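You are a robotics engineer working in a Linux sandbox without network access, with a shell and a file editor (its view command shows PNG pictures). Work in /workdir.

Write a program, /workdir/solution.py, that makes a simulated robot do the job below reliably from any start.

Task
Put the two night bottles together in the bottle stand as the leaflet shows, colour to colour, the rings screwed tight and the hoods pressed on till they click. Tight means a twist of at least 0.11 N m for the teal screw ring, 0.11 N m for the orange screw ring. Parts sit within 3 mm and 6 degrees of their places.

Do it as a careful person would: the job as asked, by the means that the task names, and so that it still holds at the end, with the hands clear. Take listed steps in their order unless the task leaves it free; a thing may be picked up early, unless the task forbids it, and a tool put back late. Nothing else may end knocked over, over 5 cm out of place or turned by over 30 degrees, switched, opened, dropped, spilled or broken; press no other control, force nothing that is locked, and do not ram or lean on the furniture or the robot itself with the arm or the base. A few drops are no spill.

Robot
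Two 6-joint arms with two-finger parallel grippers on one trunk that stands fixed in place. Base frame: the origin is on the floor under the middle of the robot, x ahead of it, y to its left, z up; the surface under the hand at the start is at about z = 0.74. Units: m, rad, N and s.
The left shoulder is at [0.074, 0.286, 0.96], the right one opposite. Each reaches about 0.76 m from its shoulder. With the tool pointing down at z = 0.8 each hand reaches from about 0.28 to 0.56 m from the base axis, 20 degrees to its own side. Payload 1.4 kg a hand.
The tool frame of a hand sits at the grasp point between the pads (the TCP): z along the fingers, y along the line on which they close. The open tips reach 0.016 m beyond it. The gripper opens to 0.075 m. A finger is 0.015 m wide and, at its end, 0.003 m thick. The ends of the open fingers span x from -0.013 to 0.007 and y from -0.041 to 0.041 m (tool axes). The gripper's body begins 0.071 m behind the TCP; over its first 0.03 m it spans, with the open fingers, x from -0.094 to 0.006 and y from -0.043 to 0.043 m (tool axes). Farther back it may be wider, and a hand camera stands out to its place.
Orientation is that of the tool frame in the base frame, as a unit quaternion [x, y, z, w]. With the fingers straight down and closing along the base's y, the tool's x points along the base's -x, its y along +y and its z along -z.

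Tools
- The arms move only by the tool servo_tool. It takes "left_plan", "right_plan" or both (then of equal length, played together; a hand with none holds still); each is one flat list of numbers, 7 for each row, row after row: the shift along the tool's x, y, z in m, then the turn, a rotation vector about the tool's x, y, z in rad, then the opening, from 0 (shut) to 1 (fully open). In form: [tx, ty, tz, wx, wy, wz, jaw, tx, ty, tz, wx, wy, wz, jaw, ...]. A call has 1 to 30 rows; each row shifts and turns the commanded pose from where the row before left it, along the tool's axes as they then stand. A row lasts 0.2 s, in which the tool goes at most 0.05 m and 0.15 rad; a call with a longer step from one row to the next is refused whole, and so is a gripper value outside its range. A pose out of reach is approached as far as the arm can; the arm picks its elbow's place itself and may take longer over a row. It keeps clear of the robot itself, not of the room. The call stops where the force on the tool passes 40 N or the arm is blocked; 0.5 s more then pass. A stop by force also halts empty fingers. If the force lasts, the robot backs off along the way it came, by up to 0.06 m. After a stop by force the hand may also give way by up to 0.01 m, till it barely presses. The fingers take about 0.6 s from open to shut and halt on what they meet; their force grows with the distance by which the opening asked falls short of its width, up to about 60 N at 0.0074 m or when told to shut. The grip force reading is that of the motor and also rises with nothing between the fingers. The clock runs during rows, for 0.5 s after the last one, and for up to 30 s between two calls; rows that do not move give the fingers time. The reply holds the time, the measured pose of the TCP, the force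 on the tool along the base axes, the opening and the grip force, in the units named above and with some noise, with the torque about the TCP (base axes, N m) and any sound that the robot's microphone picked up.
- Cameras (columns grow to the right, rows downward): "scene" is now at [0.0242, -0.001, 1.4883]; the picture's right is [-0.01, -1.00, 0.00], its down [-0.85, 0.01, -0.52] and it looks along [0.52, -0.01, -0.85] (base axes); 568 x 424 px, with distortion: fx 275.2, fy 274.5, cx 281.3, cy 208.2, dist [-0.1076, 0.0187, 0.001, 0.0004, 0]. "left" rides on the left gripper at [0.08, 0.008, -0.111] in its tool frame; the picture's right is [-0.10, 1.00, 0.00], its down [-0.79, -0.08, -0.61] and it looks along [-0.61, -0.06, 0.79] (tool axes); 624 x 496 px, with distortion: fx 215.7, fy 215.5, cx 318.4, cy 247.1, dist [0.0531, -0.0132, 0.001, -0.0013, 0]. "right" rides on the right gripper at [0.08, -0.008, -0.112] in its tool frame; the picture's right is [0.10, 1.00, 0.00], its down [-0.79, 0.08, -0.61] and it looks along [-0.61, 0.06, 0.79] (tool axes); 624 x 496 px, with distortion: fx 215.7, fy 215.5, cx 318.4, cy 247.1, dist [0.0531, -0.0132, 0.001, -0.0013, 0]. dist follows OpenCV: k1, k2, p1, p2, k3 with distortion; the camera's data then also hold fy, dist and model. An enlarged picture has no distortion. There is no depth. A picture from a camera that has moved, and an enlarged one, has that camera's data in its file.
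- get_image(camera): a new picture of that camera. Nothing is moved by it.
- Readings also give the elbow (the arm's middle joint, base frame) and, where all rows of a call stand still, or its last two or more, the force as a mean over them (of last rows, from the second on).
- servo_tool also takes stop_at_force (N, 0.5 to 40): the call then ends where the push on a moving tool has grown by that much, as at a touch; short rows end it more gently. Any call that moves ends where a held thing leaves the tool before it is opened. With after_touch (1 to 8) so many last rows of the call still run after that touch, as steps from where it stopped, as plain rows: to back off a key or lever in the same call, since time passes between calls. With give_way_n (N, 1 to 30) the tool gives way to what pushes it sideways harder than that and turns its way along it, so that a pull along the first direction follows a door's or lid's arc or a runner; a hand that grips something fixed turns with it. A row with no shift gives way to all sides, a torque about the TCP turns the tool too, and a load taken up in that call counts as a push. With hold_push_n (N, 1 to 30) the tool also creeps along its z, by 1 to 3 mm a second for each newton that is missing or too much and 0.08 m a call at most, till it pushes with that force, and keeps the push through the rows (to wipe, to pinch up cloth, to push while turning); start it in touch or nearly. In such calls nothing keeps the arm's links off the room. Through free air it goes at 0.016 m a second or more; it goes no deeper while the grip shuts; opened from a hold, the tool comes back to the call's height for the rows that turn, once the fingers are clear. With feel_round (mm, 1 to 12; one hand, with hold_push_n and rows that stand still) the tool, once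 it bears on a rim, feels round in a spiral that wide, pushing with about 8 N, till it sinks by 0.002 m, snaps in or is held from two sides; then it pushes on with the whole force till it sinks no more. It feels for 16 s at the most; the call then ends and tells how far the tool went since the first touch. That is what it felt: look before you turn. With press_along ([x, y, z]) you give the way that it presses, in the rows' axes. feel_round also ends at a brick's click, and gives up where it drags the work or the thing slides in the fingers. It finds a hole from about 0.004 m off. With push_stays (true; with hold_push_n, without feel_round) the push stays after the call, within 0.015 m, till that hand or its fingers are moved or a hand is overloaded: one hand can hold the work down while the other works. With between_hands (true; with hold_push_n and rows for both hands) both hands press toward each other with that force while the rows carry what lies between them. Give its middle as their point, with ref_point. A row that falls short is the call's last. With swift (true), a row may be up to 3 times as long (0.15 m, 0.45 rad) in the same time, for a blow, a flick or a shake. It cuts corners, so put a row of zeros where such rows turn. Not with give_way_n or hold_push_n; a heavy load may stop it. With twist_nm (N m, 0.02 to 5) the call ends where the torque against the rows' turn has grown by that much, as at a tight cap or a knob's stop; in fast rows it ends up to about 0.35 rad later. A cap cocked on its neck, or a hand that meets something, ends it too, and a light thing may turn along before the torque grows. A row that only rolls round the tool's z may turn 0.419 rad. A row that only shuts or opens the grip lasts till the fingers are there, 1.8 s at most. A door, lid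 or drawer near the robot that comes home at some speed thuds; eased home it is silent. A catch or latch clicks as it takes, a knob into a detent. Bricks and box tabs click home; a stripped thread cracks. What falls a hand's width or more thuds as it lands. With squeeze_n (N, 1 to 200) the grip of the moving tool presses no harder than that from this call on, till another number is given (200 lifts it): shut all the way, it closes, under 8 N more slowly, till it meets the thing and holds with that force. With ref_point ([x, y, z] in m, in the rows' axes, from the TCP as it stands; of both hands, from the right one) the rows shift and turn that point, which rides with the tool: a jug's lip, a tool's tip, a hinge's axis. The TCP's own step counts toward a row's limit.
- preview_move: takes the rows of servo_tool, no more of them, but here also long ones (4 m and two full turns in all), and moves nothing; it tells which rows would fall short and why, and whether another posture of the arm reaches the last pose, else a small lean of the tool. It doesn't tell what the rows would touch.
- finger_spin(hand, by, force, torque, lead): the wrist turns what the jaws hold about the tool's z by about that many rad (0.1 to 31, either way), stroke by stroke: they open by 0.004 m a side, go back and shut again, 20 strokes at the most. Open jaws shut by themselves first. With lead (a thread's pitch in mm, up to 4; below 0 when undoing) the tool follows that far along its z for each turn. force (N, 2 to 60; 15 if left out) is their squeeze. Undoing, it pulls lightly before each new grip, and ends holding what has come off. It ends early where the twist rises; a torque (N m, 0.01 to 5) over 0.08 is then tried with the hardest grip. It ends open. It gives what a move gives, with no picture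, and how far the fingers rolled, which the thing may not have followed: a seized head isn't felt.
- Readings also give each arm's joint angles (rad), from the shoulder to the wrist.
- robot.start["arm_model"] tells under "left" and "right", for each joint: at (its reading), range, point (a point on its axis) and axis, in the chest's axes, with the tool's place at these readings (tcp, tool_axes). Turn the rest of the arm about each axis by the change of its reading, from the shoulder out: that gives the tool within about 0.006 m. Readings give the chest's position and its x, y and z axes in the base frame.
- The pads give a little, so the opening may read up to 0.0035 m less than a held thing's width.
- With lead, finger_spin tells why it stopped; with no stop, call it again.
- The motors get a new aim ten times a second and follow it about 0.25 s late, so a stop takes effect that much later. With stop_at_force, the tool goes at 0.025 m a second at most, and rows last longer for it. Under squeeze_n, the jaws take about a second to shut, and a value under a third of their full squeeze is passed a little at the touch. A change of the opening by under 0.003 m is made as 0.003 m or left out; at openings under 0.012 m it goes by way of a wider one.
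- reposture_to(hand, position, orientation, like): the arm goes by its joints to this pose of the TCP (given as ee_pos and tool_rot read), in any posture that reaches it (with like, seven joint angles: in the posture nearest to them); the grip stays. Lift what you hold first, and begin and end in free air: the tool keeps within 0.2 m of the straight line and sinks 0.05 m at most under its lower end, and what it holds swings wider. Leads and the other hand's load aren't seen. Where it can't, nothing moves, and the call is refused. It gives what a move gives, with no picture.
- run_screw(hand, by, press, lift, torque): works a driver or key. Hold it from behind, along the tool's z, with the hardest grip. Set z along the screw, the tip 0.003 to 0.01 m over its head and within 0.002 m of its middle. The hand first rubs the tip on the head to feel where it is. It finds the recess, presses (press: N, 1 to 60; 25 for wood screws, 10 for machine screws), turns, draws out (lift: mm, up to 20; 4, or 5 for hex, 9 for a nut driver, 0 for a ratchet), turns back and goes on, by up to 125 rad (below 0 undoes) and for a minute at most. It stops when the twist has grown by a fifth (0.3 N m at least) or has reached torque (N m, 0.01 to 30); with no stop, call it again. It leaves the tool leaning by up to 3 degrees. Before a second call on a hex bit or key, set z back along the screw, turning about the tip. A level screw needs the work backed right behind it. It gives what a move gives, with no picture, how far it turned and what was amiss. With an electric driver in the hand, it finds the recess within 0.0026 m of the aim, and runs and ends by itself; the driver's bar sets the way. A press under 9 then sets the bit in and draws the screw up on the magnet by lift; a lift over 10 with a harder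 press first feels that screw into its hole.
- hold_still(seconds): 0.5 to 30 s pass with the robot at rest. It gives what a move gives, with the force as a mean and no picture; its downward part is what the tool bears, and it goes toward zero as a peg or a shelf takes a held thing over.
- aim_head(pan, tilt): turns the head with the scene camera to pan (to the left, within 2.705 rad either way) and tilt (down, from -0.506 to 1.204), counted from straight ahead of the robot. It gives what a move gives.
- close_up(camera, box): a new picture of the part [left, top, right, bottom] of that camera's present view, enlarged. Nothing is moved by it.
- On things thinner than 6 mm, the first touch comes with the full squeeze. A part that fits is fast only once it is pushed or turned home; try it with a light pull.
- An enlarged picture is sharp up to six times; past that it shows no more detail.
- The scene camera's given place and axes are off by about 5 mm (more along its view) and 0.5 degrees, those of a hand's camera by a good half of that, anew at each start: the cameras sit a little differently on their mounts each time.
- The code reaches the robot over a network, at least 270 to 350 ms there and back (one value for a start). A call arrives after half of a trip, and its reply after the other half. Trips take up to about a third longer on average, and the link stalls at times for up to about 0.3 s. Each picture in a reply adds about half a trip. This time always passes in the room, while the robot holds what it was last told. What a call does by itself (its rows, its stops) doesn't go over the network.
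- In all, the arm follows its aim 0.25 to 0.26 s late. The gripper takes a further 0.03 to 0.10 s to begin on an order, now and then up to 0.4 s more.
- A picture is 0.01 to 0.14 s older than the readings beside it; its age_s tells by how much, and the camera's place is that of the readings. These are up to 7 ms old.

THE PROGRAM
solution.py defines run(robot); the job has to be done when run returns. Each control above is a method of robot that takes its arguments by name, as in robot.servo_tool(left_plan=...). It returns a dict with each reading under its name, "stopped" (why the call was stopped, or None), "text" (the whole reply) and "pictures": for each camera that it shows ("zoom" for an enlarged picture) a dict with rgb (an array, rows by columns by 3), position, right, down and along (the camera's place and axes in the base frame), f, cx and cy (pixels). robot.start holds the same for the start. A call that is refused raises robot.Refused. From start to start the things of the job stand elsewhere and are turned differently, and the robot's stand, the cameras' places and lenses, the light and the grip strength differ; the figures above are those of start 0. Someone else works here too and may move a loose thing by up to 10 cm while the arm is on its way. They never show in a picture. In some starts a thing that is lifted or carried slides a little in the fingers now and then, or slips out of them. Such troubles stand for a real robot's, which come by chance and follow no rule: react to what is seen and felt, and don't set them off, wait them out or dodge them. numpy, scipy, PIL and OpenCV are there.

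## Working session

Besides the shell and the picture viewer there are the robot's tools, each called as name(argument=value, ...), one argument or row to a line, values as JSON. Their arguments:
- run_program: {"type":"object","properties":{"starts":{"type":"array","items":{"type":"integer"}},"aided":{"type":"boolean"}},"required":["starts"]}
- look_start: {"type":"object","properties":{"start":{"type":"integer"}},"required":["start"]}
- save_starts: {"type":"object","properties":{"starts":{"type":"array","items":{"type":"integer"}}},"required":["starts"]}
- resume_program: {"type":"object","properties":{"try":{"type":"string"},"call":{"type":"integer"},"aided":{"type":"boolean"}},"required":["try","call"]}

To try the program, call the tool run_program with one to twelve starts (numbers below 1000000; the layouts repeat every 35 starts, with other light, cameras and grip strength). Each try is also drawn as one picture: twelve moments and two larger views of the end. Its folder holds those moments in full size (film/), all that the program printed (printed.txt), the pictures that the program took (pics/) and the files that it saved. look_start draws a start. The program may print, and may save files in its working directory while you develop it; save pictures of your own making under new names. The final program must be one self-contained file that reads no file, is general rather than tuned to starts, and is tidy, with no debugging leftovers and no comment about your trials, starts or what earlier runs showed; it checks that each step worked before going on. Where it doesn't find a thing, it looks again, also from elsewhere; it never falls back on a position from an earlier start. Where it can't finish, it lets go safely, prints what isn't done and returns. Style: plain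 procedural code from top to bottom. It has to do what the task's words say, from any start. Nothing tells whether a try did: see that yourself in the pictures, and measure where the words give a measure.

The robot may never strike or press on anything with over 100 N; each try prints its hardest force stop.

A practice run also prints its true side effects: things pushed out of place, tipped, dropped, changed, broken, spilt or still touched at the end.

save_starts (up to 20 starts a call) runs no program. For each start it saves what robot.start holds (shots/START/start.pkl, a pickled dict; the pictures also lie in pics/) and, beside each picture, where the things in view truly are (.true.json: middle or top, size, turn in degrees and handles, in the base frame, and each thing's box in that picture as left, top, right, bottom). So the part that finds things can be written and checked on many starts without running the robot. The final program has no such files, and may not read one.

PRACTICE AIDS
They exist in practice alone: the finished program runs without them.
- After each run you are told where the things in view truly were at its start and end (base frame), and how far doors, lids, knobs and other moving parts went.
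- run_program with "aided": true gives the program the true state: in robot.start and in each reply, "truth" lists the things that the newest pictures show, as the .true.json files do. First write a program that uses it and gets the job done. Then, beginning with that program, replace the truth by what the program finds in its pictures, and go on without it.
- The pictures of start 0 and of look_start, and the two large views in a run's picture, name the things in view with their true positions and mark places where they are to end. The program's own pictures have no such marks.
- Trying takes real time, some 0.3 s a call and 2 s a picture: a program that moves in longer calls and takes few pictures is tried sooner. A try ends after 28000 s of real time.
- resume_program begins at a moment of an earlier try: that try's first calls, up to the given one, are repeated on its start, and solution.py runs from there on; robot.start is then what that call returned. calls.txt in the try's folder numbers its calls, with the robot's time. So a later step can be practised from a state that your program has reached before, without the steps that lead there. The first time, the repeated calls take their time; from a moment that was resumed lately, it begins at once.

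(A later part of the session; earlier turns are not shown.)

View /tmp/m271.png

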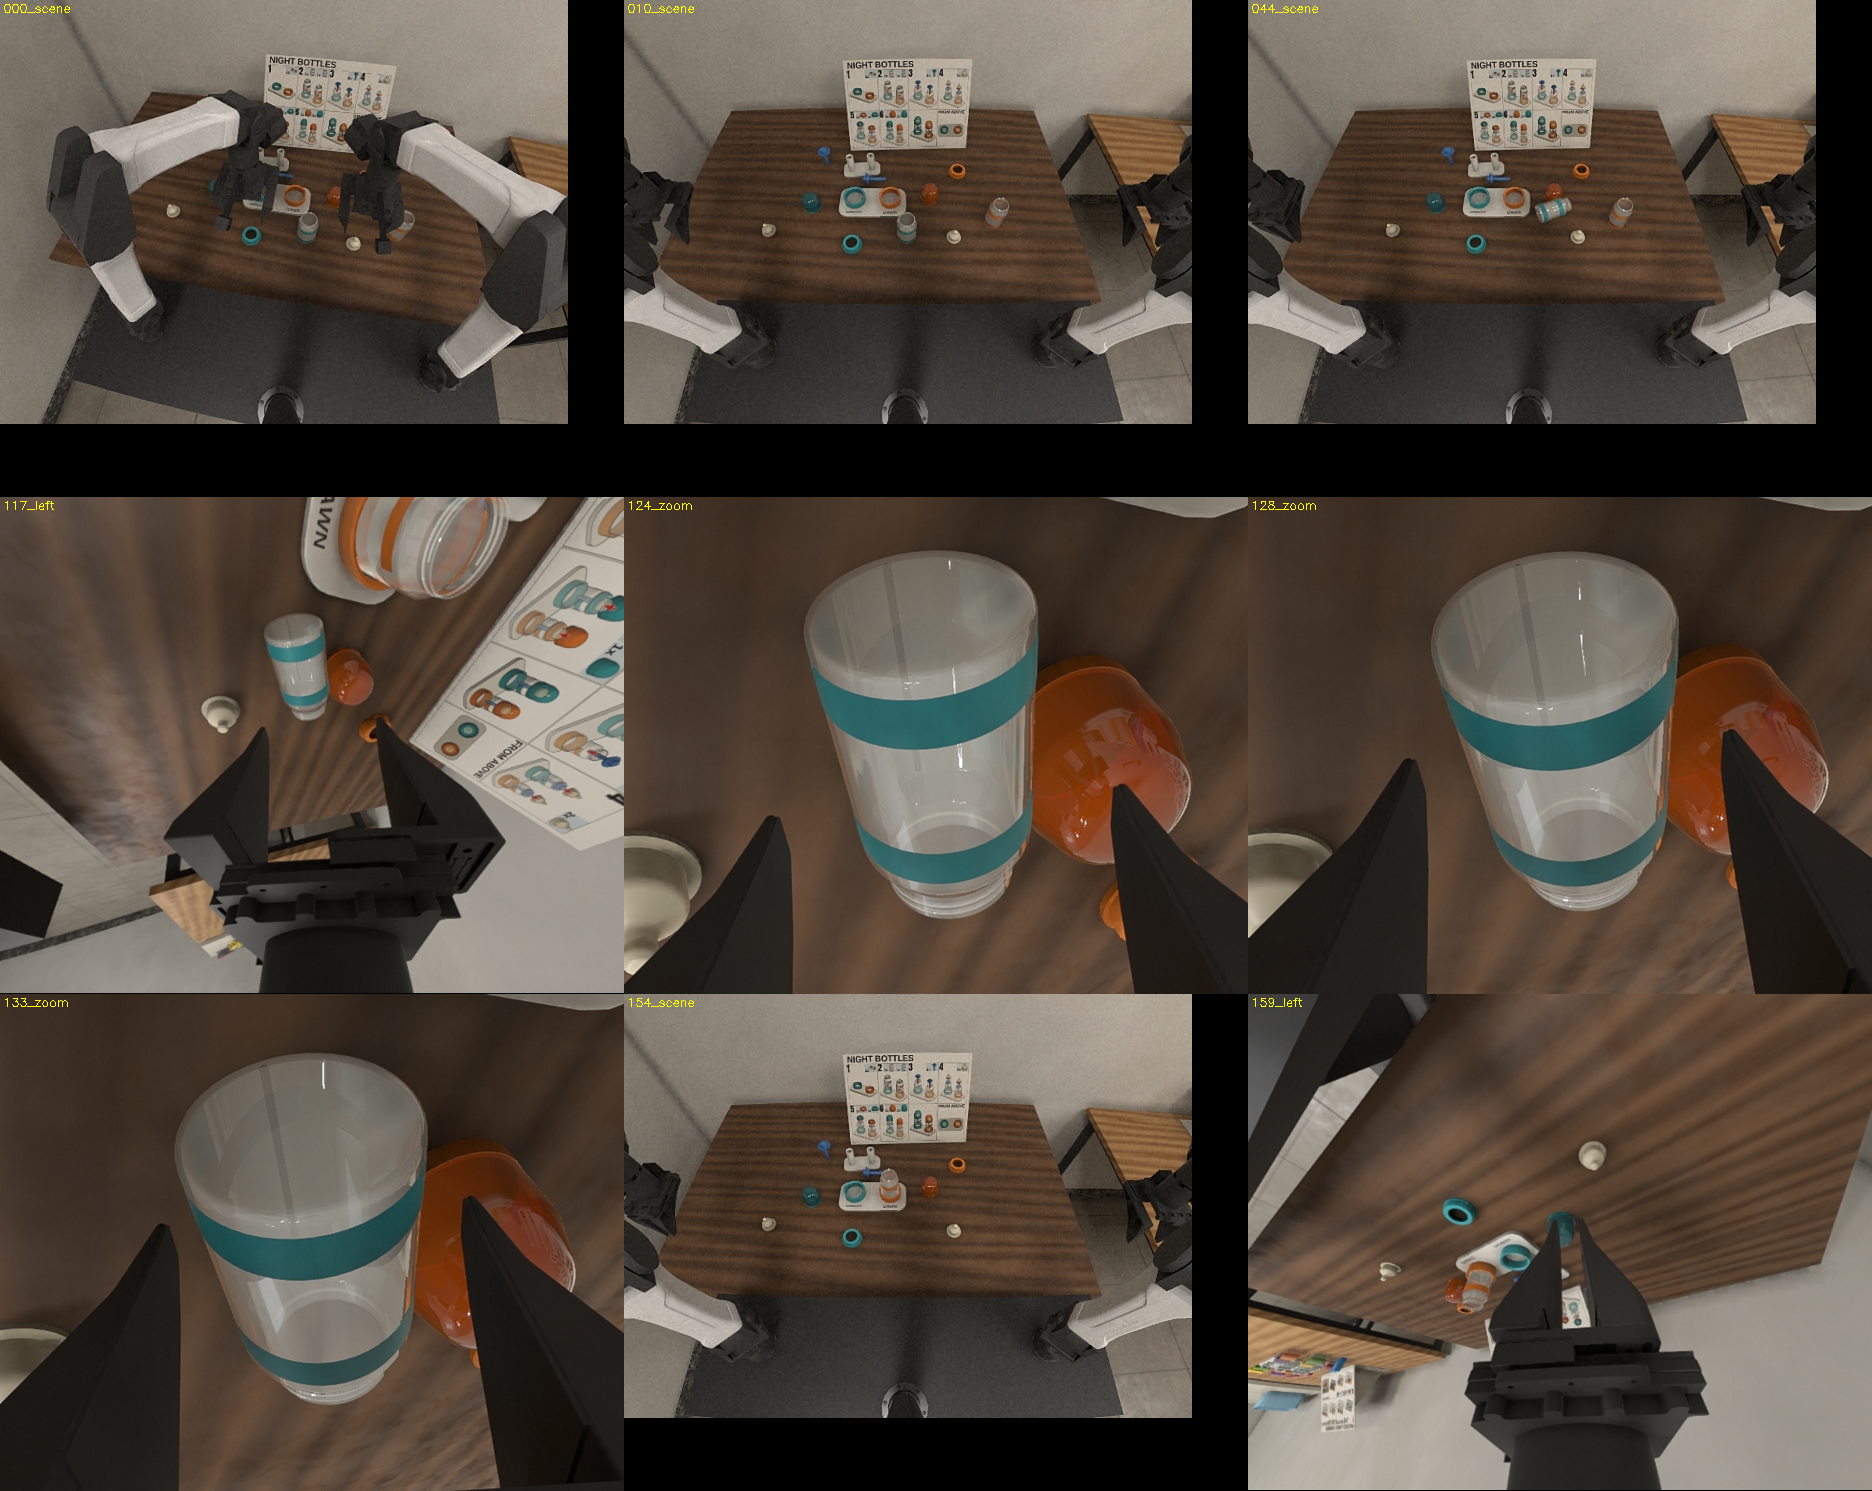

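```bash
cd /workdir && grep -n "slipped out\|can't be reached\|stopped in\|hand stopped\|^def " solution.py | sed -n 1,200p
```

```text
111:def unit(v):
115:def rot(vector):
119:def rotvec(R):
123:def turn_onto(a, b):
129:def about(point, R=np.eye(3)):
136:def tool_axes(azimuth, lean):
144:def shoulder(hand):
148:def solve_arm(hand, p, R):
167:def arm_frames(hand, q):
184:def slab_corners(slabs):
189:def gripper_faces(opening):
199:def make_view(camera, picture):
212:def project(view, X):
223:def in_picture(view, X, border=4):
228:def sample(image, uv):
234:def edge_strength(view, uv, normal):
239:def nearest_edges(view, uv, normal, reach):
253:def make_shape(kind):
273:def hidden_by(shape, points, eye):
289:def outline(shape, eye, step):
317:def hidden_by_parts(points, eye, skip):
327:def hidden_by_gripper(p, R, opening, points, eye, own_camera):
339:def hidden_by_arm(hand, points, eye, own_camera):
350:def arm_balls(hand, q):
357:def squash(name):
367:def visible_outline(view, name, p, R):
382:def outline_in_picture(view, points, tangents):
390:def best_shift(view, uv, normal, spread):
402:def moved(twist, points, pivot):
407:def fit_outline(view, trace, pivot, spread):
453:def add_state(name, deviations, mean=0.0):
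463:def loosen(name, deviations):
467:def put_part(name, parent, position, deviations, R=np.eye(3)):
474:def located(name):
479:def carried(name):
484:def arm_error_basis(hand, p, R):
495:def note_pose(hand, p, R):
511:def note_reply(reply):
519:def read_pose(reply, hand):
523:def frame(name):
542:def middle_of(name):
547:def aim(view):
560:def take_in(camera, picture):
569:def update(G, fit, slack):
577:def fit_part(view, name):
610:def observe(view, names):
622:def observe_fingers(view):
646:def start_filter(reply):
677:def require(condition, text):
682:def call(tool, **arguments):
689:def reading_for(hand, p, R):
700:def play(hand, poses, step=0.04, turn=0.13, rest=2, **options):
722:def nudge(hand, shift, rotation=np.eye(3), **options):
727:def set_jaws(hand, width, rest=2, **options):
732:def upward_force(hand):
736:def slipped(hand):
742:def check_move(hand, reply):
743:    require(not slipped(hand), f"the {held_by(hand)} slipped out of the {hand} hand")
747:def travel(hand, p, R):
764:def park(hand):
773:def offset_from(hand, goal, way):
779:def approach(hand, goal, way, end, stride, steer=0.8):
798:def line_up(hand, goal, way, end, tolerance):
811:def braced(hand, p, R, force):
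819:def bear_down(hand, force):
827:def unload(hand):
843:def rise(hand, height, way=UP):
847:def whole_view(camera):
852:def enlarged_view(camera, point, radius):
864:def ramp(x, low, high):
868:def table_grid(x, y, step):
872:def material_maps(view):
886:def evidence(view, kind, colour=None):
893:def find_leaflet(view):
909:def resting(kind, middle, tilt, heading):
917:def silhouette(view, skin, p, R):
929:def claim(view, name):
943:def cover(view, material, free, skin, p, R, reach, least_seen=0.5):
953:def match(view, name, middle, tilt, heading, reach):
968:def patches(view, material, height, radius):
977:def find_holder(views):
997:def refine(guess):
1004:def guesses(view, name, tilts):
1018:def put_resting(name, p, R):
1023:def accept(name, p, R, view, views):
1031:def merit(guess):
1039:def socket_spots(view, socket, twin):
1048:def beside_twin(name, spot):
1055:def find_stack(views):
1076:def search_kind(views, kind, tilts, least):
1090:def search(views):
1109:def plate_pose(kind):
1118:def leaflet_corners():
1131:def piece_points(slabs, spacing):
1146:def gripper_points(opening):
1151:def part_distance(kind, local):
1157:def free_distance(points, skip=()):
1185:def placed(points, p, R):
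1190:def reach_margin(hand, p, R):
1197:def way_in(R):
1202:def hover_rise(hand, p, R, least):
1209:def grip_table(grip):
1220:def rate(hand, p, R, opening, rise, skip):
1240:def jaw_widths(grip):
1246:def stack_of(name):
1252:def seat_of(name):
1260:def spot_for(p, R, height, cost):
1265:def rate_grips(hand, grip, pose, opening, rise, skip):
1271:def cheapest(plans):
1275:def rate_picks(name, pose, grips):
1282:def plan_move(name, picks, place):
1296:def free_spots(name):
1311:def stopovers(name):
1325:def plan_pick(name):
1341:def held_by(hand):
1345:def moving_points(hand):
1354:def raised(hand, p, R, rise):
1362:def plan_route(hand, p, R):
1392:def missing():
1396:def fallen(name):
1401:def forget(name):
1408:def observe_all(view, names):
1424:def check_table(view):
1439:def survey():
1463:def look_round(hand):
1471:def keeps_apart(hand, q, busy):
1478:def has_room(hand, p, R):
1483:def watch(hand, name):
1510:def close_views(hand, name):
1520:def freedoms(name, shift, swing):
1529:def refit(name, views, moves, guesses, least=0.0, enough=0.68):
1550:def refit_askew(name, views, least):
1559:def mean_quality(name, views):
1563:def try_poses(name, views, put, poses, least):
1576:def find_rest(name, views):
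1585:def put_held(name, foot, axes):
1589:def has_swung(name, views):
1598:def check_stack(hand, views, stack):
1614:def look_closely(hand, name, shift, swing, support=()):
1632:def look_for(hand, name, shift, swing, support=()):
1643:def go_over(hand, p, R, least):
1650:def close_on(hand, grip):
1658:def take_hold(hand, name, grip):
1667:def pick(name, plan):
1703:def carrying_pose(hand, name, foot, axes, spin):
1711:def plan_carry(hand, name, place):
1719:def misfit(name):
1726:def sits_right(name):
1734:def lose_hold(name):
1743:def let_go(hand, name):
1751:def put_down(name, places=None):
1764:def bring(hand, name, carry):
1793:def press_home(hand):
1802:def note_seated(name):
1812:def seat(name, carry):
1832:def look_over(name, shift, swing):
1835:    require(plan is not None, f"the {name} can't be reached")
1843:def look_down_on(name):
1853:    require(stations, f"the {name} can't be reached")
1860:def fit_in(name):
1876:        require(plan is not None, f"the {name} can't be reached")
1889:def plan_strokes(name):
1900:    require(best is not None, f"the {name} can't be reached for turning")
1904:def press(hand, force):
1910:def screw_on(name):
1965:def inspect(name):
1979:def back_off():
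1994:def attempt(step, *arguments):
2004:def get_ready():
2015:def share_out(a, b):
2024:def still_to_do():
2029:def next_step():
2052:def run(robot):
```

```bash
cd /workdir && ls runs/059_start271/film runs/ | tail -40; ls runs/059_start271/pics/*.json | head -3; python - <<'E'
import json,glob
for n in ['029_zoom','133_zoom','159_left']:
    d=json.load(open(f'/workdir/runs/059_start271/pics/{n}.json'))
    print(n,{k:d[k] for k in d if k in('position','along','age_s')})
E
```

```text
055_start234
056_start236
056_start237
056_start238
056_start239
056_start240
056_start241
056_start242
056_start243
056_start244
056_start245
056_start246
056_start247
058_start236
059_start248
059_start249
059_start250
059_start251
059_start252
059_start253
059_start254
059_start255
059_start256
059_start257
059_start258
059_start271

runs/059_start271/film:
00_0s.png
01_23s.png
02_52s.png
03_80s.png
04_104s.png
05_126s.png
06_157s.png
07_188s.png
08_247s.png
09_312s.png
10_330s.png
11_355s.png
runs/059_start271/pics/000_left.json
runs/059_start271/pics/000_right.json
runs/059_start271/pics/000_scene.json
029_zoom {'position': [0.3092, 0.0695, 0.9004], 'along': [0.5917, -0.6246, -0.5096], 'age_s': 0.084}
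133_zoom {'position': [0.3981, 0.0284, 0.8689], 'along': [0.4016, -0.7308, -0.5519], 'age_s': 0.092}
159_left {'position': [0.2458, 0.4746, 1.067], 'along': [0.6362, -0.4331, -0.6385], 'age_s': 0.082}
```

```bash
cd /workdir && sed -n 672,846p solution.py
```

```text
class Setback(Exception):
    """A step did not work; the text says what was seen or felt."""


def require(condition, text):
    if not condition:
        raise Setback(text)


def call(tool, **arguments):
    reply = note_reply(getattr(S.robot, tool)(**arguments))
    sounds = " ".join(line for line in reply["text"].split("\n") if line.startswith("heard"))
    S.clicks += "snap" in sounds or "click" in sounds
    return reply


def reading_for(hand, p, R):
    """The pose that a hand must read for its tool to be truly at p, R."""
    now, turned, _ = frame(hand)
    keep = np.exp(-(np.linalg.norm(p - now) + 0.1 * np.linalg.norm(rotvec(R @ turned.T))) / 0.15)
    read = p, R
    for _ in range(2):
        error = arm_error_basis(hand, *read) @ S.x[S.block[hand]] + keep * S.x[S.block[hand + " posture"]]
        read = p - error[:3], rot(-error[3:]) @ R
    return read


def play(hand, poses, step=0.04, turn=0.13, rest=2, **options):
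    """Leads the commanded pose through these poses, then rests. Returns the last reply."""
    arm = S.arms[hand]
    rows, (p, R) = [], arm.command
    for goal, axes in poses:
        swing = rotvec(R.T @ axes)
        count = int(max(1, np.ceil(np.linalg.norm(goal - p) / step), np.ceil(np.linalg.norm(swing) / turn)))
        rows += [[*((goal - p) @ R @ rot(swing * i / count) / count), *(swing / count), arm.jaw] for i in range(count)]
        p, R = goal, axes
    rows += [[0.0] * 6 + [arm.jaw]] * rest
    for first in range(0, len(rows), 30):
        reply = call("servo_tool", **{hand + "_plan": np.ravel(rows[first:first + 30]).tolist()}, **options)
        if "out of reach" in reply["text"]:
            reply["stopped"] = "out of reach"
        if reply["stopped"]:
            (p, R), arm.push = arm.read, 0.0
            break
    arm.command = p, R
    arm.astray |= bool(reply["stopped"]) or "hold_push_n" in options
    return reply


def nudge(hand, shift, rotation=np.eye(3), **options):
    p, R = S.arms[hand].command
    return play(hand, [(p + shift, rotation @ R)], **options)


def set_jaws(hand, width, rest=2, **options):
    S.arms[hand].jaw = float(np.clip(width / OPEN, 0, 1))
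    return play(hand, [], rest=rest, **options)


def upward_force(hand):
    return S.reply.get(hand + "_mean force", S.reply[hand + "_ft_force"])[2]


def slipped(hand):
    """Whether the jaws have shut further than the part that they should hold would let them."""
    name = held_by(hand)
    return name is not None and S.reply[hand + "_opening"] < 0.67 * GRIPS[S.parts[name].grip][1]


def check_move(hand, reply):
    require(not slipped(hand), f"the {held_by(hand)} slipped out of the {hand} hand")
    require(reply["stopped"] in (None, "out of reach"), f"the {hand} hand {reply['stopped']}")


def travel(hand, p, R):
    """Moves a hand through free air. If its commanded pose is not known exactly, that is set anew first."""
    arm = S.arms[hand]
    arm.watching = False
    for _ in range(2):
        if arm.astray:
            arm.command, arm.astray = arm.read, False
            with suppress(S.robot.Refused):
                call("reposture_to", hand=hand, position=arm.read[0].tolist(), like=S.reply[hand + "_joint angles"],
                     orientation=Rotation.from_matrix(arm.read[1]).as_quat().tolist())
        check_move(hand, play(hand, plan_route(hand, p, R), rest=4))
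        if np.linalg.norm(frame(hand)[0] - p) < 0.03:
            return
        arm.astray = True
    raise Setback(f"the {hand} hand does not get through")


def park(hand):
    """Takes a hand aside. If the other one stands by to watch, that one leaves first."""
    if S.arms[OTHER[hand]].watching:
        park(OTHER[hand])
    spot = np.array([0.25, 0.5 * SIDE[hand], 1.0])
    if np.linalg.norm(frame(hand)[0] - spot) > 0.04:
        travel(hand, spot, tool_axes(0, 0))


def offset_from(hand, goal, way):
    """How far the tool stands off the pose goal() along way, and its miss across that."""
    miss = goal()[0] - frame(hand)[0]
    return -miss @ way, miss - (miss @ way) * way


def approach(hand, goal, way, end, stride, steer=0.8):
    """Goes against way in strides till the pose goal() is only end away. False if the tool meets something first.

    The joints' play makes the tool jump aside where it turns back, so the course is only corrected on the way down."""
    arm = S.arms[hand]
    for _ in range(20):
        gap, aside = offset_from(hand, goal, way)
        if gap < end + 0.0008:
            return True
        down = (gap - end) / np.ceil((gap - end) / stride)
        shift, turn = steer * aside - way * down, rot(steer * rotvec(goal()[1] @ frame(hand)[1].T))
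        require(solve_arm(hand, arm.read[0] + shift, turn @ arm.read[1])[1] > 0.001, f"the {hand} arm is too short")
        check_move(hand, nudge(hand, shift, turn, rest=3, step=np.clip(down / 3, 0.002, 0.015)))
        require((arm.read[0] - arm.command[0]) @ way < 0.02, f"the {hand} hand is held up")
        if upward_force(hand) > TOUCH:
            break
    return False


def line_up(hand, goal, way, end, tolerance):
    """Approaches till the pose goal() is only end away, and again from higher up if it is not met closely enough."""
    for again in range(4):
        if again:
            rise(hand, 0.012, way)
        free = approach(hand, goal, way, end, 0.004)
        gap, aside = offset_from(hand, goal, way)
        require(free or gap < end + 0.002, f"the {hand} hand meets something on its way down")
        if max(np.linalg.norm(aside), (end - gap) / 2) < tolerance * (1 + 0.4 * again):
            return
    raise Setback(f"the {hand} hand does not get to its place")


def braced(hand, p, R, force):
    """The pose to command for the tool to stay at p, R under an upward force, since the joints are soft."""
    points, axes, _, _ = arm_frames(hand, solve_arm(hand, p, R)[0])
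    J = np.hstack([np.cross(axes, p - points), axes]).T
    give = J @ (J[2] * force / JOINT_STIFFNESS)
    return p - give[:3], rot(-give[3:]) @ R


def bear_down(hand, force):
    """Adds this much to the downward push, without pushing sideways."""
    p, R = S.arms[hand].read
    spot, axes = braced(hand, p, R, force)
    S.arms[hand].push += force
    return nudge(hand, spot - p, axes @ R.T, step=0.003, rest=3)


def unload(hand):
    """Eases off until the tool no longer presses."""
    arm = S.arms[hand]
    for _ in range(6):
        force = upward_force(hand)
        if force < 4:
            break
        if arm.push > 1:
            bear_down(hand, -min(arm.push, force - 1))
        else:
            nudge(hand, UP * (force - 1) / 2500, step=0.003, rest=3)
    arm.push = 0.0
    if arm.astray:
        arm.command = arm.read[0], arm.command[1]


def rise(hand, height, way=UP):
    check_move(hand, nudge(hand, way * height, step=np.clip(height / 6, 0.004, 0.015), rest=2))
```

```bash
cd /workdir && sed -n 1636,2063p solution.py
```

```text
        forget(name)
        raise Setback(f"the {name} is not where it should be")
    return quality


# ---------------------------------------------------------------- picking and placing

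def go_over(hand, p, R, least):
    """Parks the other hand, takes this one to hover over the pose, and looks round."""
    park(OTHER[hand])
    travel(hand, p + UP * hover_rise(hand, p, R, least), R)
    look_round(hand)


def close_on(hand, grip):
    """Shuts the jaws. Returns how much wider they stand than the part should let them: 0 if they have it."""
    _, width, squeeze, _ = GRIPS[grip]
    set_jaws(hand, 0, rest=6, squeeze_n=squeeze)
    spare = S.reply[hand + "_opening"] - width
    return spare - np.clip(spare, -max(0.0035, width * (0.28 if grip.startswith(SOFT) else 0.1)), 0.002)


def take_hold(hand, name, grip):
    """Notes that a part now rides with the hand, square between the pads."""
    (p, R, _), (foot, axes, _) = frame(hand), frame(name)
    across, axis = np.array([0.0, 1, 0]), unit(axes[:, 2] @ R * [1, 0, 1])
    put_part(name, hand, (foot - p) @ R * [1, 0, 1], [0.001, 0.0003, 0.001, 0.008, 0.02],
             np.stack([np.cross(across, axis), across, axis], -1))
    S.parts[name].grip = grip


def pick(name, plan):
    hand, below = plan.hand, S.parts[name].parent
    offset, hold = (table[plan.index] for table in grip_table(plan.grip))
    way, axis = way_in(frame(name)[1] @ hold), frame(name)[1][:, 2]

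    def goal(short=0.0):
        foot, axes, _ = frame(name)
        p, R = foot + axes @ offset + way * short, axes @ hold
        lowest = placed(gripper_points(plan.opening), p, R)[:, 2].min()
        return p + UP * max(0, TABLE + 0.001 - lowest), R

    def look(shift, swing):
        (look_closely if below else look_for)(hand, name, shift, swing)
        require(frame(name)[1][:, 2] @ axis > 0.98, f"the {name} lies otherwise than it seemed")

    S.arms[hand].jaw = plan.opening / OPEN
    loosen(name, [0.003, 0.003, 0, 0, 0])
    go_over(hand, *goal(0.045), 0.005)
    require(approach(hand, lambda: goal(0.045), UP, 0, 0.015), f"the fingers meet something over the {name}")
    look(0.003, 0.08)
    require(approach(hand, goal, way, 0.022, 0.015), f"the fingers meet something at the {name}")
    look(0.002, 0.03)
    approach(hand, goal, way, 0.008, 0.007)
    for short in (0, 0.0025):
        look(0.0015, 0.02)
        line_up(hand, lambda: goal(short), way, 0, 0.0013)
        spare = close_on(hand, plan.grip)
        if spare <= 0 or short:
            break
        set_jaws(hand, plan.opening, rest=4)
        rise(hand, 0.012, way)
    require(spare == 0, f"the jaws did not close on the {name} as they should")
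    take_hold(hand, name, plan.grip)
    rise(hand, hover_rise(hand, *frame(hand)[:2], seat_of(name).depth + 0.01 if below else 0.04))


def carrying_pose(hand, name, foot, axes, spin):
    """The tool pose that has the held part at foot, axes, with the jaws turned by spin about its axis."""
    (p, R, _), (own_foot, own_axes, _) = frame(hand), frame(name)
    across = R[:, 1] @ own_axes
    M = axes @ rot(UP * (spin - np.arctan2(-across[0], across[1]))) @ own_axes.T
    return foot + M @ (p - own_foot), M @ R


def plan_carry(hand, name, place):
    """The best way to hold a part at a place in the present grip: its cost, and the tool's goal as a function."""
    p, R = map(np.array, zip(*(carrying_pose(hand, name, *place.pose(), spin) for spin in AZIMUTHS)))
    cost = rate(hand, p, R, jaw_widths(S.parts[name].grip)[1], place.depth + 0.015, place.support)
    return SimpleNamespace(cost=cost.min() + place.cost, place=place,
                           goal=lambda: carrying_pose(hand, name, *place.pose(), AZIMUTHS[cost.argmin()]))


def misfit(name):
    """How far a part is off its seat: aside, upwards, and in tilt."""
    foot, axes, _ = frame(name)
    miss = foot + (axes[:, 2] - UP) * GRIPS[S.parts[name].kind][0] - seat_of(name).pose()[0]
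    return np.array([np.linalg.norm(miss[:2]), miss[2], np.arccos(min(1, axes[2, 2]))])


def sits_right(name):
    """Whether a part is in its place. Of a hood, whose outline is faint, the click tells more than the picture."""
    part = S.parts[name]
    if part.kind == "hood":
        return part.clicked and np.all(np.abs(misfit(name)) < 2 * SITS_RIGHT)
    return np.all(np.abs(misfit(name)) < SITS_RIGHT)


def lose_hold(name):
    """Notes that a part has left the hand. If it was over its seat, that is where it is looked for first."""
    base = seat_of(name).base
    over_seat = located(base) and misfit(name)[0] < 0.02
    forget(name)
    if over_seat:
        put_part(name, base, UP * SEATS[S.parts[name].kind][1], [0.0005] * 3 + [0.005] * 2)


def let_go(hand, name):
    """Opens the jaws and lifts the hand clear."""
    unload(hand)
    set_jaws(hand, jaw_widths(S.parts[name].grip)[1] + 0.004, rest=4)
    lose_hold(name)
    rise(hand, 0.05, way_in(frame(hand)[1]))


def put_down(name, places=None):
    """Puts a held part down on a free spot of the table, so that it can be picked up in another grip."""
    hand = S.parts[name].parent
    carry = cheapest(plan_carry(hand, name, place) for place in places or stopovers(name))
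    require(carry is not None, f"there is no room to put the {name} down")
    go_over(hand, *carry.goal(), 0.035)
    look_closely(hand, name, 0.003, 0.08)
    approach(hand, carry.goal, UP, 0.012, 0.012)
    approach(hand, carry.goal, UP, 0.001, 0.004)
    let_go(hand, name)
    S.parts[name].put_downs += 1


def bring(hand, name, carry):
    """Carries the held part over its seat and lowers it into it.

    A teat or ring that is down rights itself when it is let go; lifted again, a ring would take the bottle along."""
    goal, place = carry.goal, carry.place
    down = [0.008, 0.0045, 0.2] if S.parts[name].kind in ("teat", "ring") else [0.005, 0.0045, 0.09]

    def aside():
        """The goal, shifted against the way in which the wrist gives, so that a rim that catches slides in."""
        p, R = goal()
        return p + (braced(hand, p, R, 0.45)[0] - p) * [1, 1, 0], R

    go_over(hand, *goal(), place.depth + 0.015)
    watch(hand, name)
    require(look_closely(hand, name, 0.003, 0.08, place.support), f"the {name} does not show in the {hand} hand")
    if place.depth > place.close + 0.02:
        line_up(hand, goal, UP, place.depth + 0.004, 0.003)
    for _ in range(3):
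        require(approach(hand, goal, UP, place.close + 0.013, 0.012), f"the {name} meets something on its way down")
        look_closely(hand, name, 0.002, 0.05, place.support)
        line_up(hand, aside, UP, place.close + 0.002, 0.001)
        approach(hand, goal, UP, 0, 0.005, steer=0)
        look_closely(hand, name, 0.002, 0.07, place.support)
        if np.all(misfit(name) < down):
            return
        rise(hand, max(0.01, place.close + 0.022 - misfit(name)[1]))
    raise Setback(f"the {name} does not go down into its place")


def press_home(hand):
    """Presses the held hood down, harder and harder, till it clicks."""
    set_jaws(hand, 0, squeeze_n=45)
    for _ in range(10):
        if S.clicks or upward_force(hand) > 32:
            break
        bear_down(hand, 5)


def note_seated(name):
    """Notes that a part is in its place. A ring is still to be screwed tight, and a hood to be inspected."""
    part, base, spot = S.parts[name], seat_of(name).base, UP * SEATS[S.parts[name].kind][1]
    part.seated, part.done = True, part.kind not in ("ring", "hood")
    if part.kind == "teat":
        put_part(name, base, spot + S.x[S.block[name]][:3] * [1, 1, 0], [0.0007, 0.0007, 0.0003, 0.005, 0.005])
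    else:
        put_part(name, base, spot, [0.0003, 0.0003, 0.001 if part.kind == "ring" else 0.0002, 0.002, 0.002])


def seat(name, carry):
    """Puts a held part in its place on the stand, and checks by eye or by its click that it sits right."""
    part, support = S.parts[name], carry.place.support
    hand = part.parent
    loosen(support[0], [0.001, 0.001, 0, 0, 0])
    S.clicks = 0
    bring(hand, name, carry)
    if part.kind == "hood":
        press_home(hand)
        part.clicked |= S.clicks > 0
    let_go(hand, name)
    loosen(support[0], [0.0007, 0.0007, 0, 0, 0])
    if part.kind == "hood":
        require(part.clicked, f"the {name} did not click")
    else:
        look_for(hand, name, 0.002, 0.09, support)
        require(sits_right(name), f"the {name} sits askew")
    note_seated(name)


def look_over(name, shift, swing):
    """Has both hands look from close by at a part on the stand. Returns how well it shows."""
    plan = plan_pick(name)[0]
    require(plan is not None, f"the {name} can't be reached")
    offset, hold = (table[plan.index] for table in grip_table(plan.grip))
    foot, axes, _ = frame(name)
    go_over(plan.hand, foot + axes @ offset, axes @ hold, 0.06)
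    watch(plan.hand, name)
    return look_for(plan.hand, name, shift, swing, stack_of(name))


def look_down_on(name):
    """Has a hand look from close by at a part on the table that seems to offer no grip."""
    p, R, _ = frame(name)
    marks, stations = p + SHAPES[S.parts[name].kind].skin[::29] @ R.T, []
    for hand, azimuth, lean in product(SIDE, AZIMUTHS, (-0.4, 0.0)):
        R, (offset, turn) = tool_axes(azimuth, lean), S.arms[hand].mount
        p = middle_of(name) - 0.16 * R @ turn[:, 2]
        if has_room(hand, p, R):
            hidden = hidden_by_parts(marks, p + R @ offset, [name]).mean()
            stations.append((hidden - 0.2 * reach_margin(hand, p, R), hand, p, R))
    require(stations, f"the {name} can't be reached")
    _, hand, p, R = min(stations, key=lambda station: station[0])
    S.arms[hand].jaw = 1.0
    go_over(hand, p, R, 0)
    look_for(hand, name, 0.004, 0.08)


def fit_in(name):
    """Takes a part from wherever it is to its place on the stand, or to where it can be gripped better."""
    part, stops = S.parts[name], None
    require(part.known, f"the {name} is not to be seen")
    if part.parent in S.parts:
        plain = look_over(name, 0.003, 0.08) > PLAINLY and misfit(name)[1] > -SITS_RIGHT[1]
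        if plain and sits_right(name):
            return note_seated(name)
        if part.kind == "teat" and not plain:       # a tube's bare top looks somewhat like a teat's foot
            forget(name)
            raise Setback(f"the {name} is not on its tube")
    if part.parent not in SIDE:
        plan, stops = plan_pick(name)
        if plan is None:
            look_down_on(name)
            plan, stops = plan_pick(name)
        require(plan is not None, f"the {name} can't be reached")
        pick(name, plan)
    elif part.grip != part.kind or part.attempts % 3 == 0:
        stops = stopovers(name)
    carry = plan_carry(part.parent, name, seat_of(name))
    if stops or np.isinf(carry.cost):
        put_down(name, stops)
    else:
        seat(name, carry)


# ---------------------------------------------------------------- screwing

def plan_strokes(name):
    """The hand, the lean and the range of azimuths that turn a ring best."""
    p, R = grip_table("ring's flange")
    p, leans, plans = p + seat_of(name).pose()[0] - UP * 0.002, GRIPS["ring's flange"][3], []
    for hand in SIDE:
        cost = rate(hand, p, R, OPEN, 0.05, [name, *stack_of(name)]) + 12 * (leans[:, None] - 0.2) ** 2
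        for lean, start, count in product(range(len(leans)), range(len(AZIMUTHS)), range(5, 19)):
            worst = cost[lean, (start - np.arange(count + 1)) % len(AZIMUTHS)].max()
            plans.append(SimpleNamespace(cost=worst + 18 / (count - 2), hand=hand, lean=lean, start=AZIMUTHS[start],
                                         sweep=AZIMUTHS[count]))
    best = cheapest(plans)
    require(best is not None, f"the {name} can't be reached for turning")
    return best


def press(hand, force):
    """Presses straight down with this force."""
    bear_down(hand, force - max(upward_force(hand), 0))
    play(hand, [], rest=6, hold_push_n=force, press_along=(-UP @ S.arms[hand].command[1]).tolist())


def screw_on(name):
    """Screws a ring down in strokes. The push keeps the bottle from turning along, and limits the twist."""
    plan, support = plan_strokes(name), stack_of(name)
    hand, (offset, hold) = plan.hand, (table[plan.lean, 0] for table in grip_table("ring's flange"))

    def goal(turned=0.0):
        spin = rot(UP * (plan.start - turned))
        return frame(name)[0] + spin @ offset, spin @ hold

    def turned_so_far():
        across = frame(hand)[1][:, 1]
        return (plan.start - np.arctan2(-across[0], across[1]) + 1) % (2 * np.pi) - 1

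    def swing(last, force, **options):
        """Takes the tool round the ring's axis, from where it is."""
        angles = np.linspace(turned_so_far(), last, int(abs(last - turned_so_far()) / 0.095) + 2)
        poses = [braced(hand, *reading_for(hand, *goal(angle)), force) for angle in angles]
        p = S.arms[hand].command[0]
        if force:
            options.update(turn=0.1, hold_push_n=force, press_along=(-UP @ poses[0][1]).tolist())
        return play(hand, [(p + spot - poses[0][0], axes) for spot, axes in poses[1:]], **options)

    def measure_height():
        loosen(name, [0, 0, 0.001, 0, 0])
        loosen(support[0], [0.0007, 0.0007, 0, 0, 0])
        require(look_closely(hand, name, 0.0005, 0.01, support), f"the {name} does not show on its bottle")
        return S.x[S.block[name]][2]

    S.arms[hand].jaw = 1.0
    go_over(hand, *goal(), 0.05)
    watch(hand, name)
    approach(hand, goal, UP, 0.012, 0.013)
    for _ in range(int(14 / plan.sweep) + 3):
        measure_height()
        line_up(hand, goal, UP, 0, 0.002)
        require(close_on(hand, "ring's flange") == 0, f"the jaws did not close on the {name} as they should")
        press(hand, 16)
        reply = swing(plan.sweep - 0.35, 16, rest=0, twist_nm=0.15)
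        S.x[S.block[name]][2] -= THREAD_PITCH * turned_so_far() / (2 * np.pi)
        twist = 0.0
        if "torque" in (reply["stopped"] or ""):
            press(hand, 16)
            twist = swing(turned_so_far() + 0.35, 16, rest=0)[hand + "_ft_torque"][2]
        unload(hand)
        set_jaws(hand, OPEN, rest=3)
        rise(hand, 0.008)
        if twist > 0.17 and measure_height() < TIGHT_HEIGHT + 0.0012:
            S.parts[name].done = True
            return rise(hand, 0.045)
        check_move(hand, swing(0, 0, rest=4))
    raise Setback(f"the {name} does not get tight")


# ---------------------------------------------------------------- the job

def inspect(name):
    """Looks whether a hood still stands over its socket: with the head's camera, and in doubt from close by."""
    part, support = S.parts[name], stack_of(name)
    for hand in SIDE:
        park(hand)
    loosen(support[0], [0.001, 0.001, 0, 0, 0])
    fit = observe(enlarged_view("scene", middle_of(name) - UP * 0.05, 0.11), [support[0], name]).get(name)
    if fit is None or not fit.good:
        look_over(name, 0.01, 0.15)
        part.seated = sits_right(name)
        require(part.seated, f"the {name} no longer sits right")
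    part.done = True


def back_off():
    """Opens a hand that holds no part, and lifts both hands clear of the table."""
    for hand, arm in S.arms.items():
        if arm.jaw == 0:
            unload(hand)
            play(hand, [], rest=6)
            if slipped(hand):
                lose_hold(held_by(hand))
            if not held_by(hand):
                set_jaws(hand, S.reply[hand + "_opening"] + 0.014, rest=3)
        p, R, _ = frame(hand)
        crowded = free_distance(placed(moving_points(hand), p, R)).min() < 0.012
        nudge(hand, UP * hover_rise(hand, p, R, 0.04 * crowded), step=0.012)


def attempt(step, *arguments):
    """Takes a step. After a setback it says what happened, and gets the hands clear for a new look at the table."""
    try:
        step(*arguments)
    except (Setback, S.robot.Refused) as setback:
        print(setback)
        S.surveyed = False
        back_off()


def get_ready():
    """Turns the head to the table, and has each hand's camera look at its fingers till they show well."""
    call("aim_head", pan=0.0, tilt=1.02)
    for hand in SIDE:
        for y in (0.45, 0.35, 0.25):
            travel(hand, np.array([0.25, y * SIDE[hand], 1.0]), tool_axes(0, 0))
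            picture = S.robot.close_up(camera=hand, box=[230, 170, 430, 330])["pictures"]["zoom"]
            if observe_fingers(take_in(hand, picture)):
                break


def share_out(a, b):
    """Tubes and teats have no colour: gives each bottle the one that is easier to bring to it."""
    picks = [rate_picks(name, frame(name)[:2], [S.parts[name].kind]) for name in (a, b)]
    plans = [plan_move(name, source, seat_of(name)) for name in (a, b) for source in picks]
    costs = [plan.cost if plan else 20 for plan in plans]
    if costs[1] + costs[2] < costs[0] + costs[3]:
        S.block[a], S.block[b], S.parts[a].R, S.parts[b].R = S.block[b], S.block[a], S.parts[b].R, S.parts[a].R


def still_to_do():
    """The parts that are not yet fitted, in the leaflet's order."""
    return [f"{colour} {kind}" for kind in SEATS for colour in COLOURS if not S.parts[f"{colour} {kind}"].done]


def next_step():
    """Works on one part of the kind whose turn it is: the one that is begun, else the one tried less often."""
    kind = S.parts[still_to_do()[0]].kind
    parts = {name: S.parts[name] for name in still_to_do() if S.parts[name].kind == kind}
    name = min(parts, key=lambda n: (kind == "hood" and parts[n].seated, parts[n].parent is None, parts[n].attempts))
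    parts[name].attempts += 1
    if missing() or not S.surveyed:
        survey()
    require(plate_pose("socket") is not None, "the stand is not to be seen")
    for hand in SIDE:
        if held_by(hand) not in (None, name):
            put_down(held_by(hand))
            survey()
    if kind in ("tube", "teat") and sum(part.known and part.parent is None for part in parts.values()) == 2:
        share_out(*parts)
    if not parts[name].seated:
        fit_in(name)
    elif kind == "ring":
        screw_on(name)
    else:
        inspect(name)


def run(robot):
    cv2.setNumThreads(1)
    S.robot, S.surveyed = robot, False
    start_filter(robot.start)
    attempt(get_ready)
    while still_to_do() and max(S.parts[name].attempts for name in still_to_do()) < MOST_ATTEMPTS:
        attempt(next_step)
    for hand in [*SIDE] * 2:
        if held_by(hand):
            attempt(put_down, held_by(hand))
        attempt(park, hand)
    print("Not done: " + ", ".join(still_to_do()) if still_to_do() else "Both bottles are put together.")
```

```bash
cd /workdir && for d in runs/059_start2{48,49,50,51,52,53,54,55,56,57,58}; do echo "== $d $(cmp -s $d/solution.py solution.py && echo '(same program)')"; cat $d/printed.txt; done
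```

```text
== runs/059_start248 (same program)
the teal teat is not where it should be
Both bottles are put together.
== runs/059_start249 (same program)
Both bottles are put together.
== runs/059_start250 (same program)
the teal tube lies otherwise than it seemed
Both bottles are put together.
== runs/059_start251 (same program)
Both bottles are put together.
== runs/059_start252 (same program)
Both bottles are put together.
== runs/059_start253 (same program)
no longer in the same place: teal bottle
Both bottles are put together.
== runs/059_start254 (same program)
no longer in the same place: orange bottle
Both bottles are put together.
== runs/059_start255 (same program)
no longer in the same place: orange tube
Both bottles are put together.
== runs/059_start256 (same program)
the orange hood is not where it should be
Both bottles are put together.
== runs/059_start257 (same program)
Both bottles are put together.
== runs/059_start258 (same program)
the jaws did not close on the orange tube as they should
Both bottles are put together.
```

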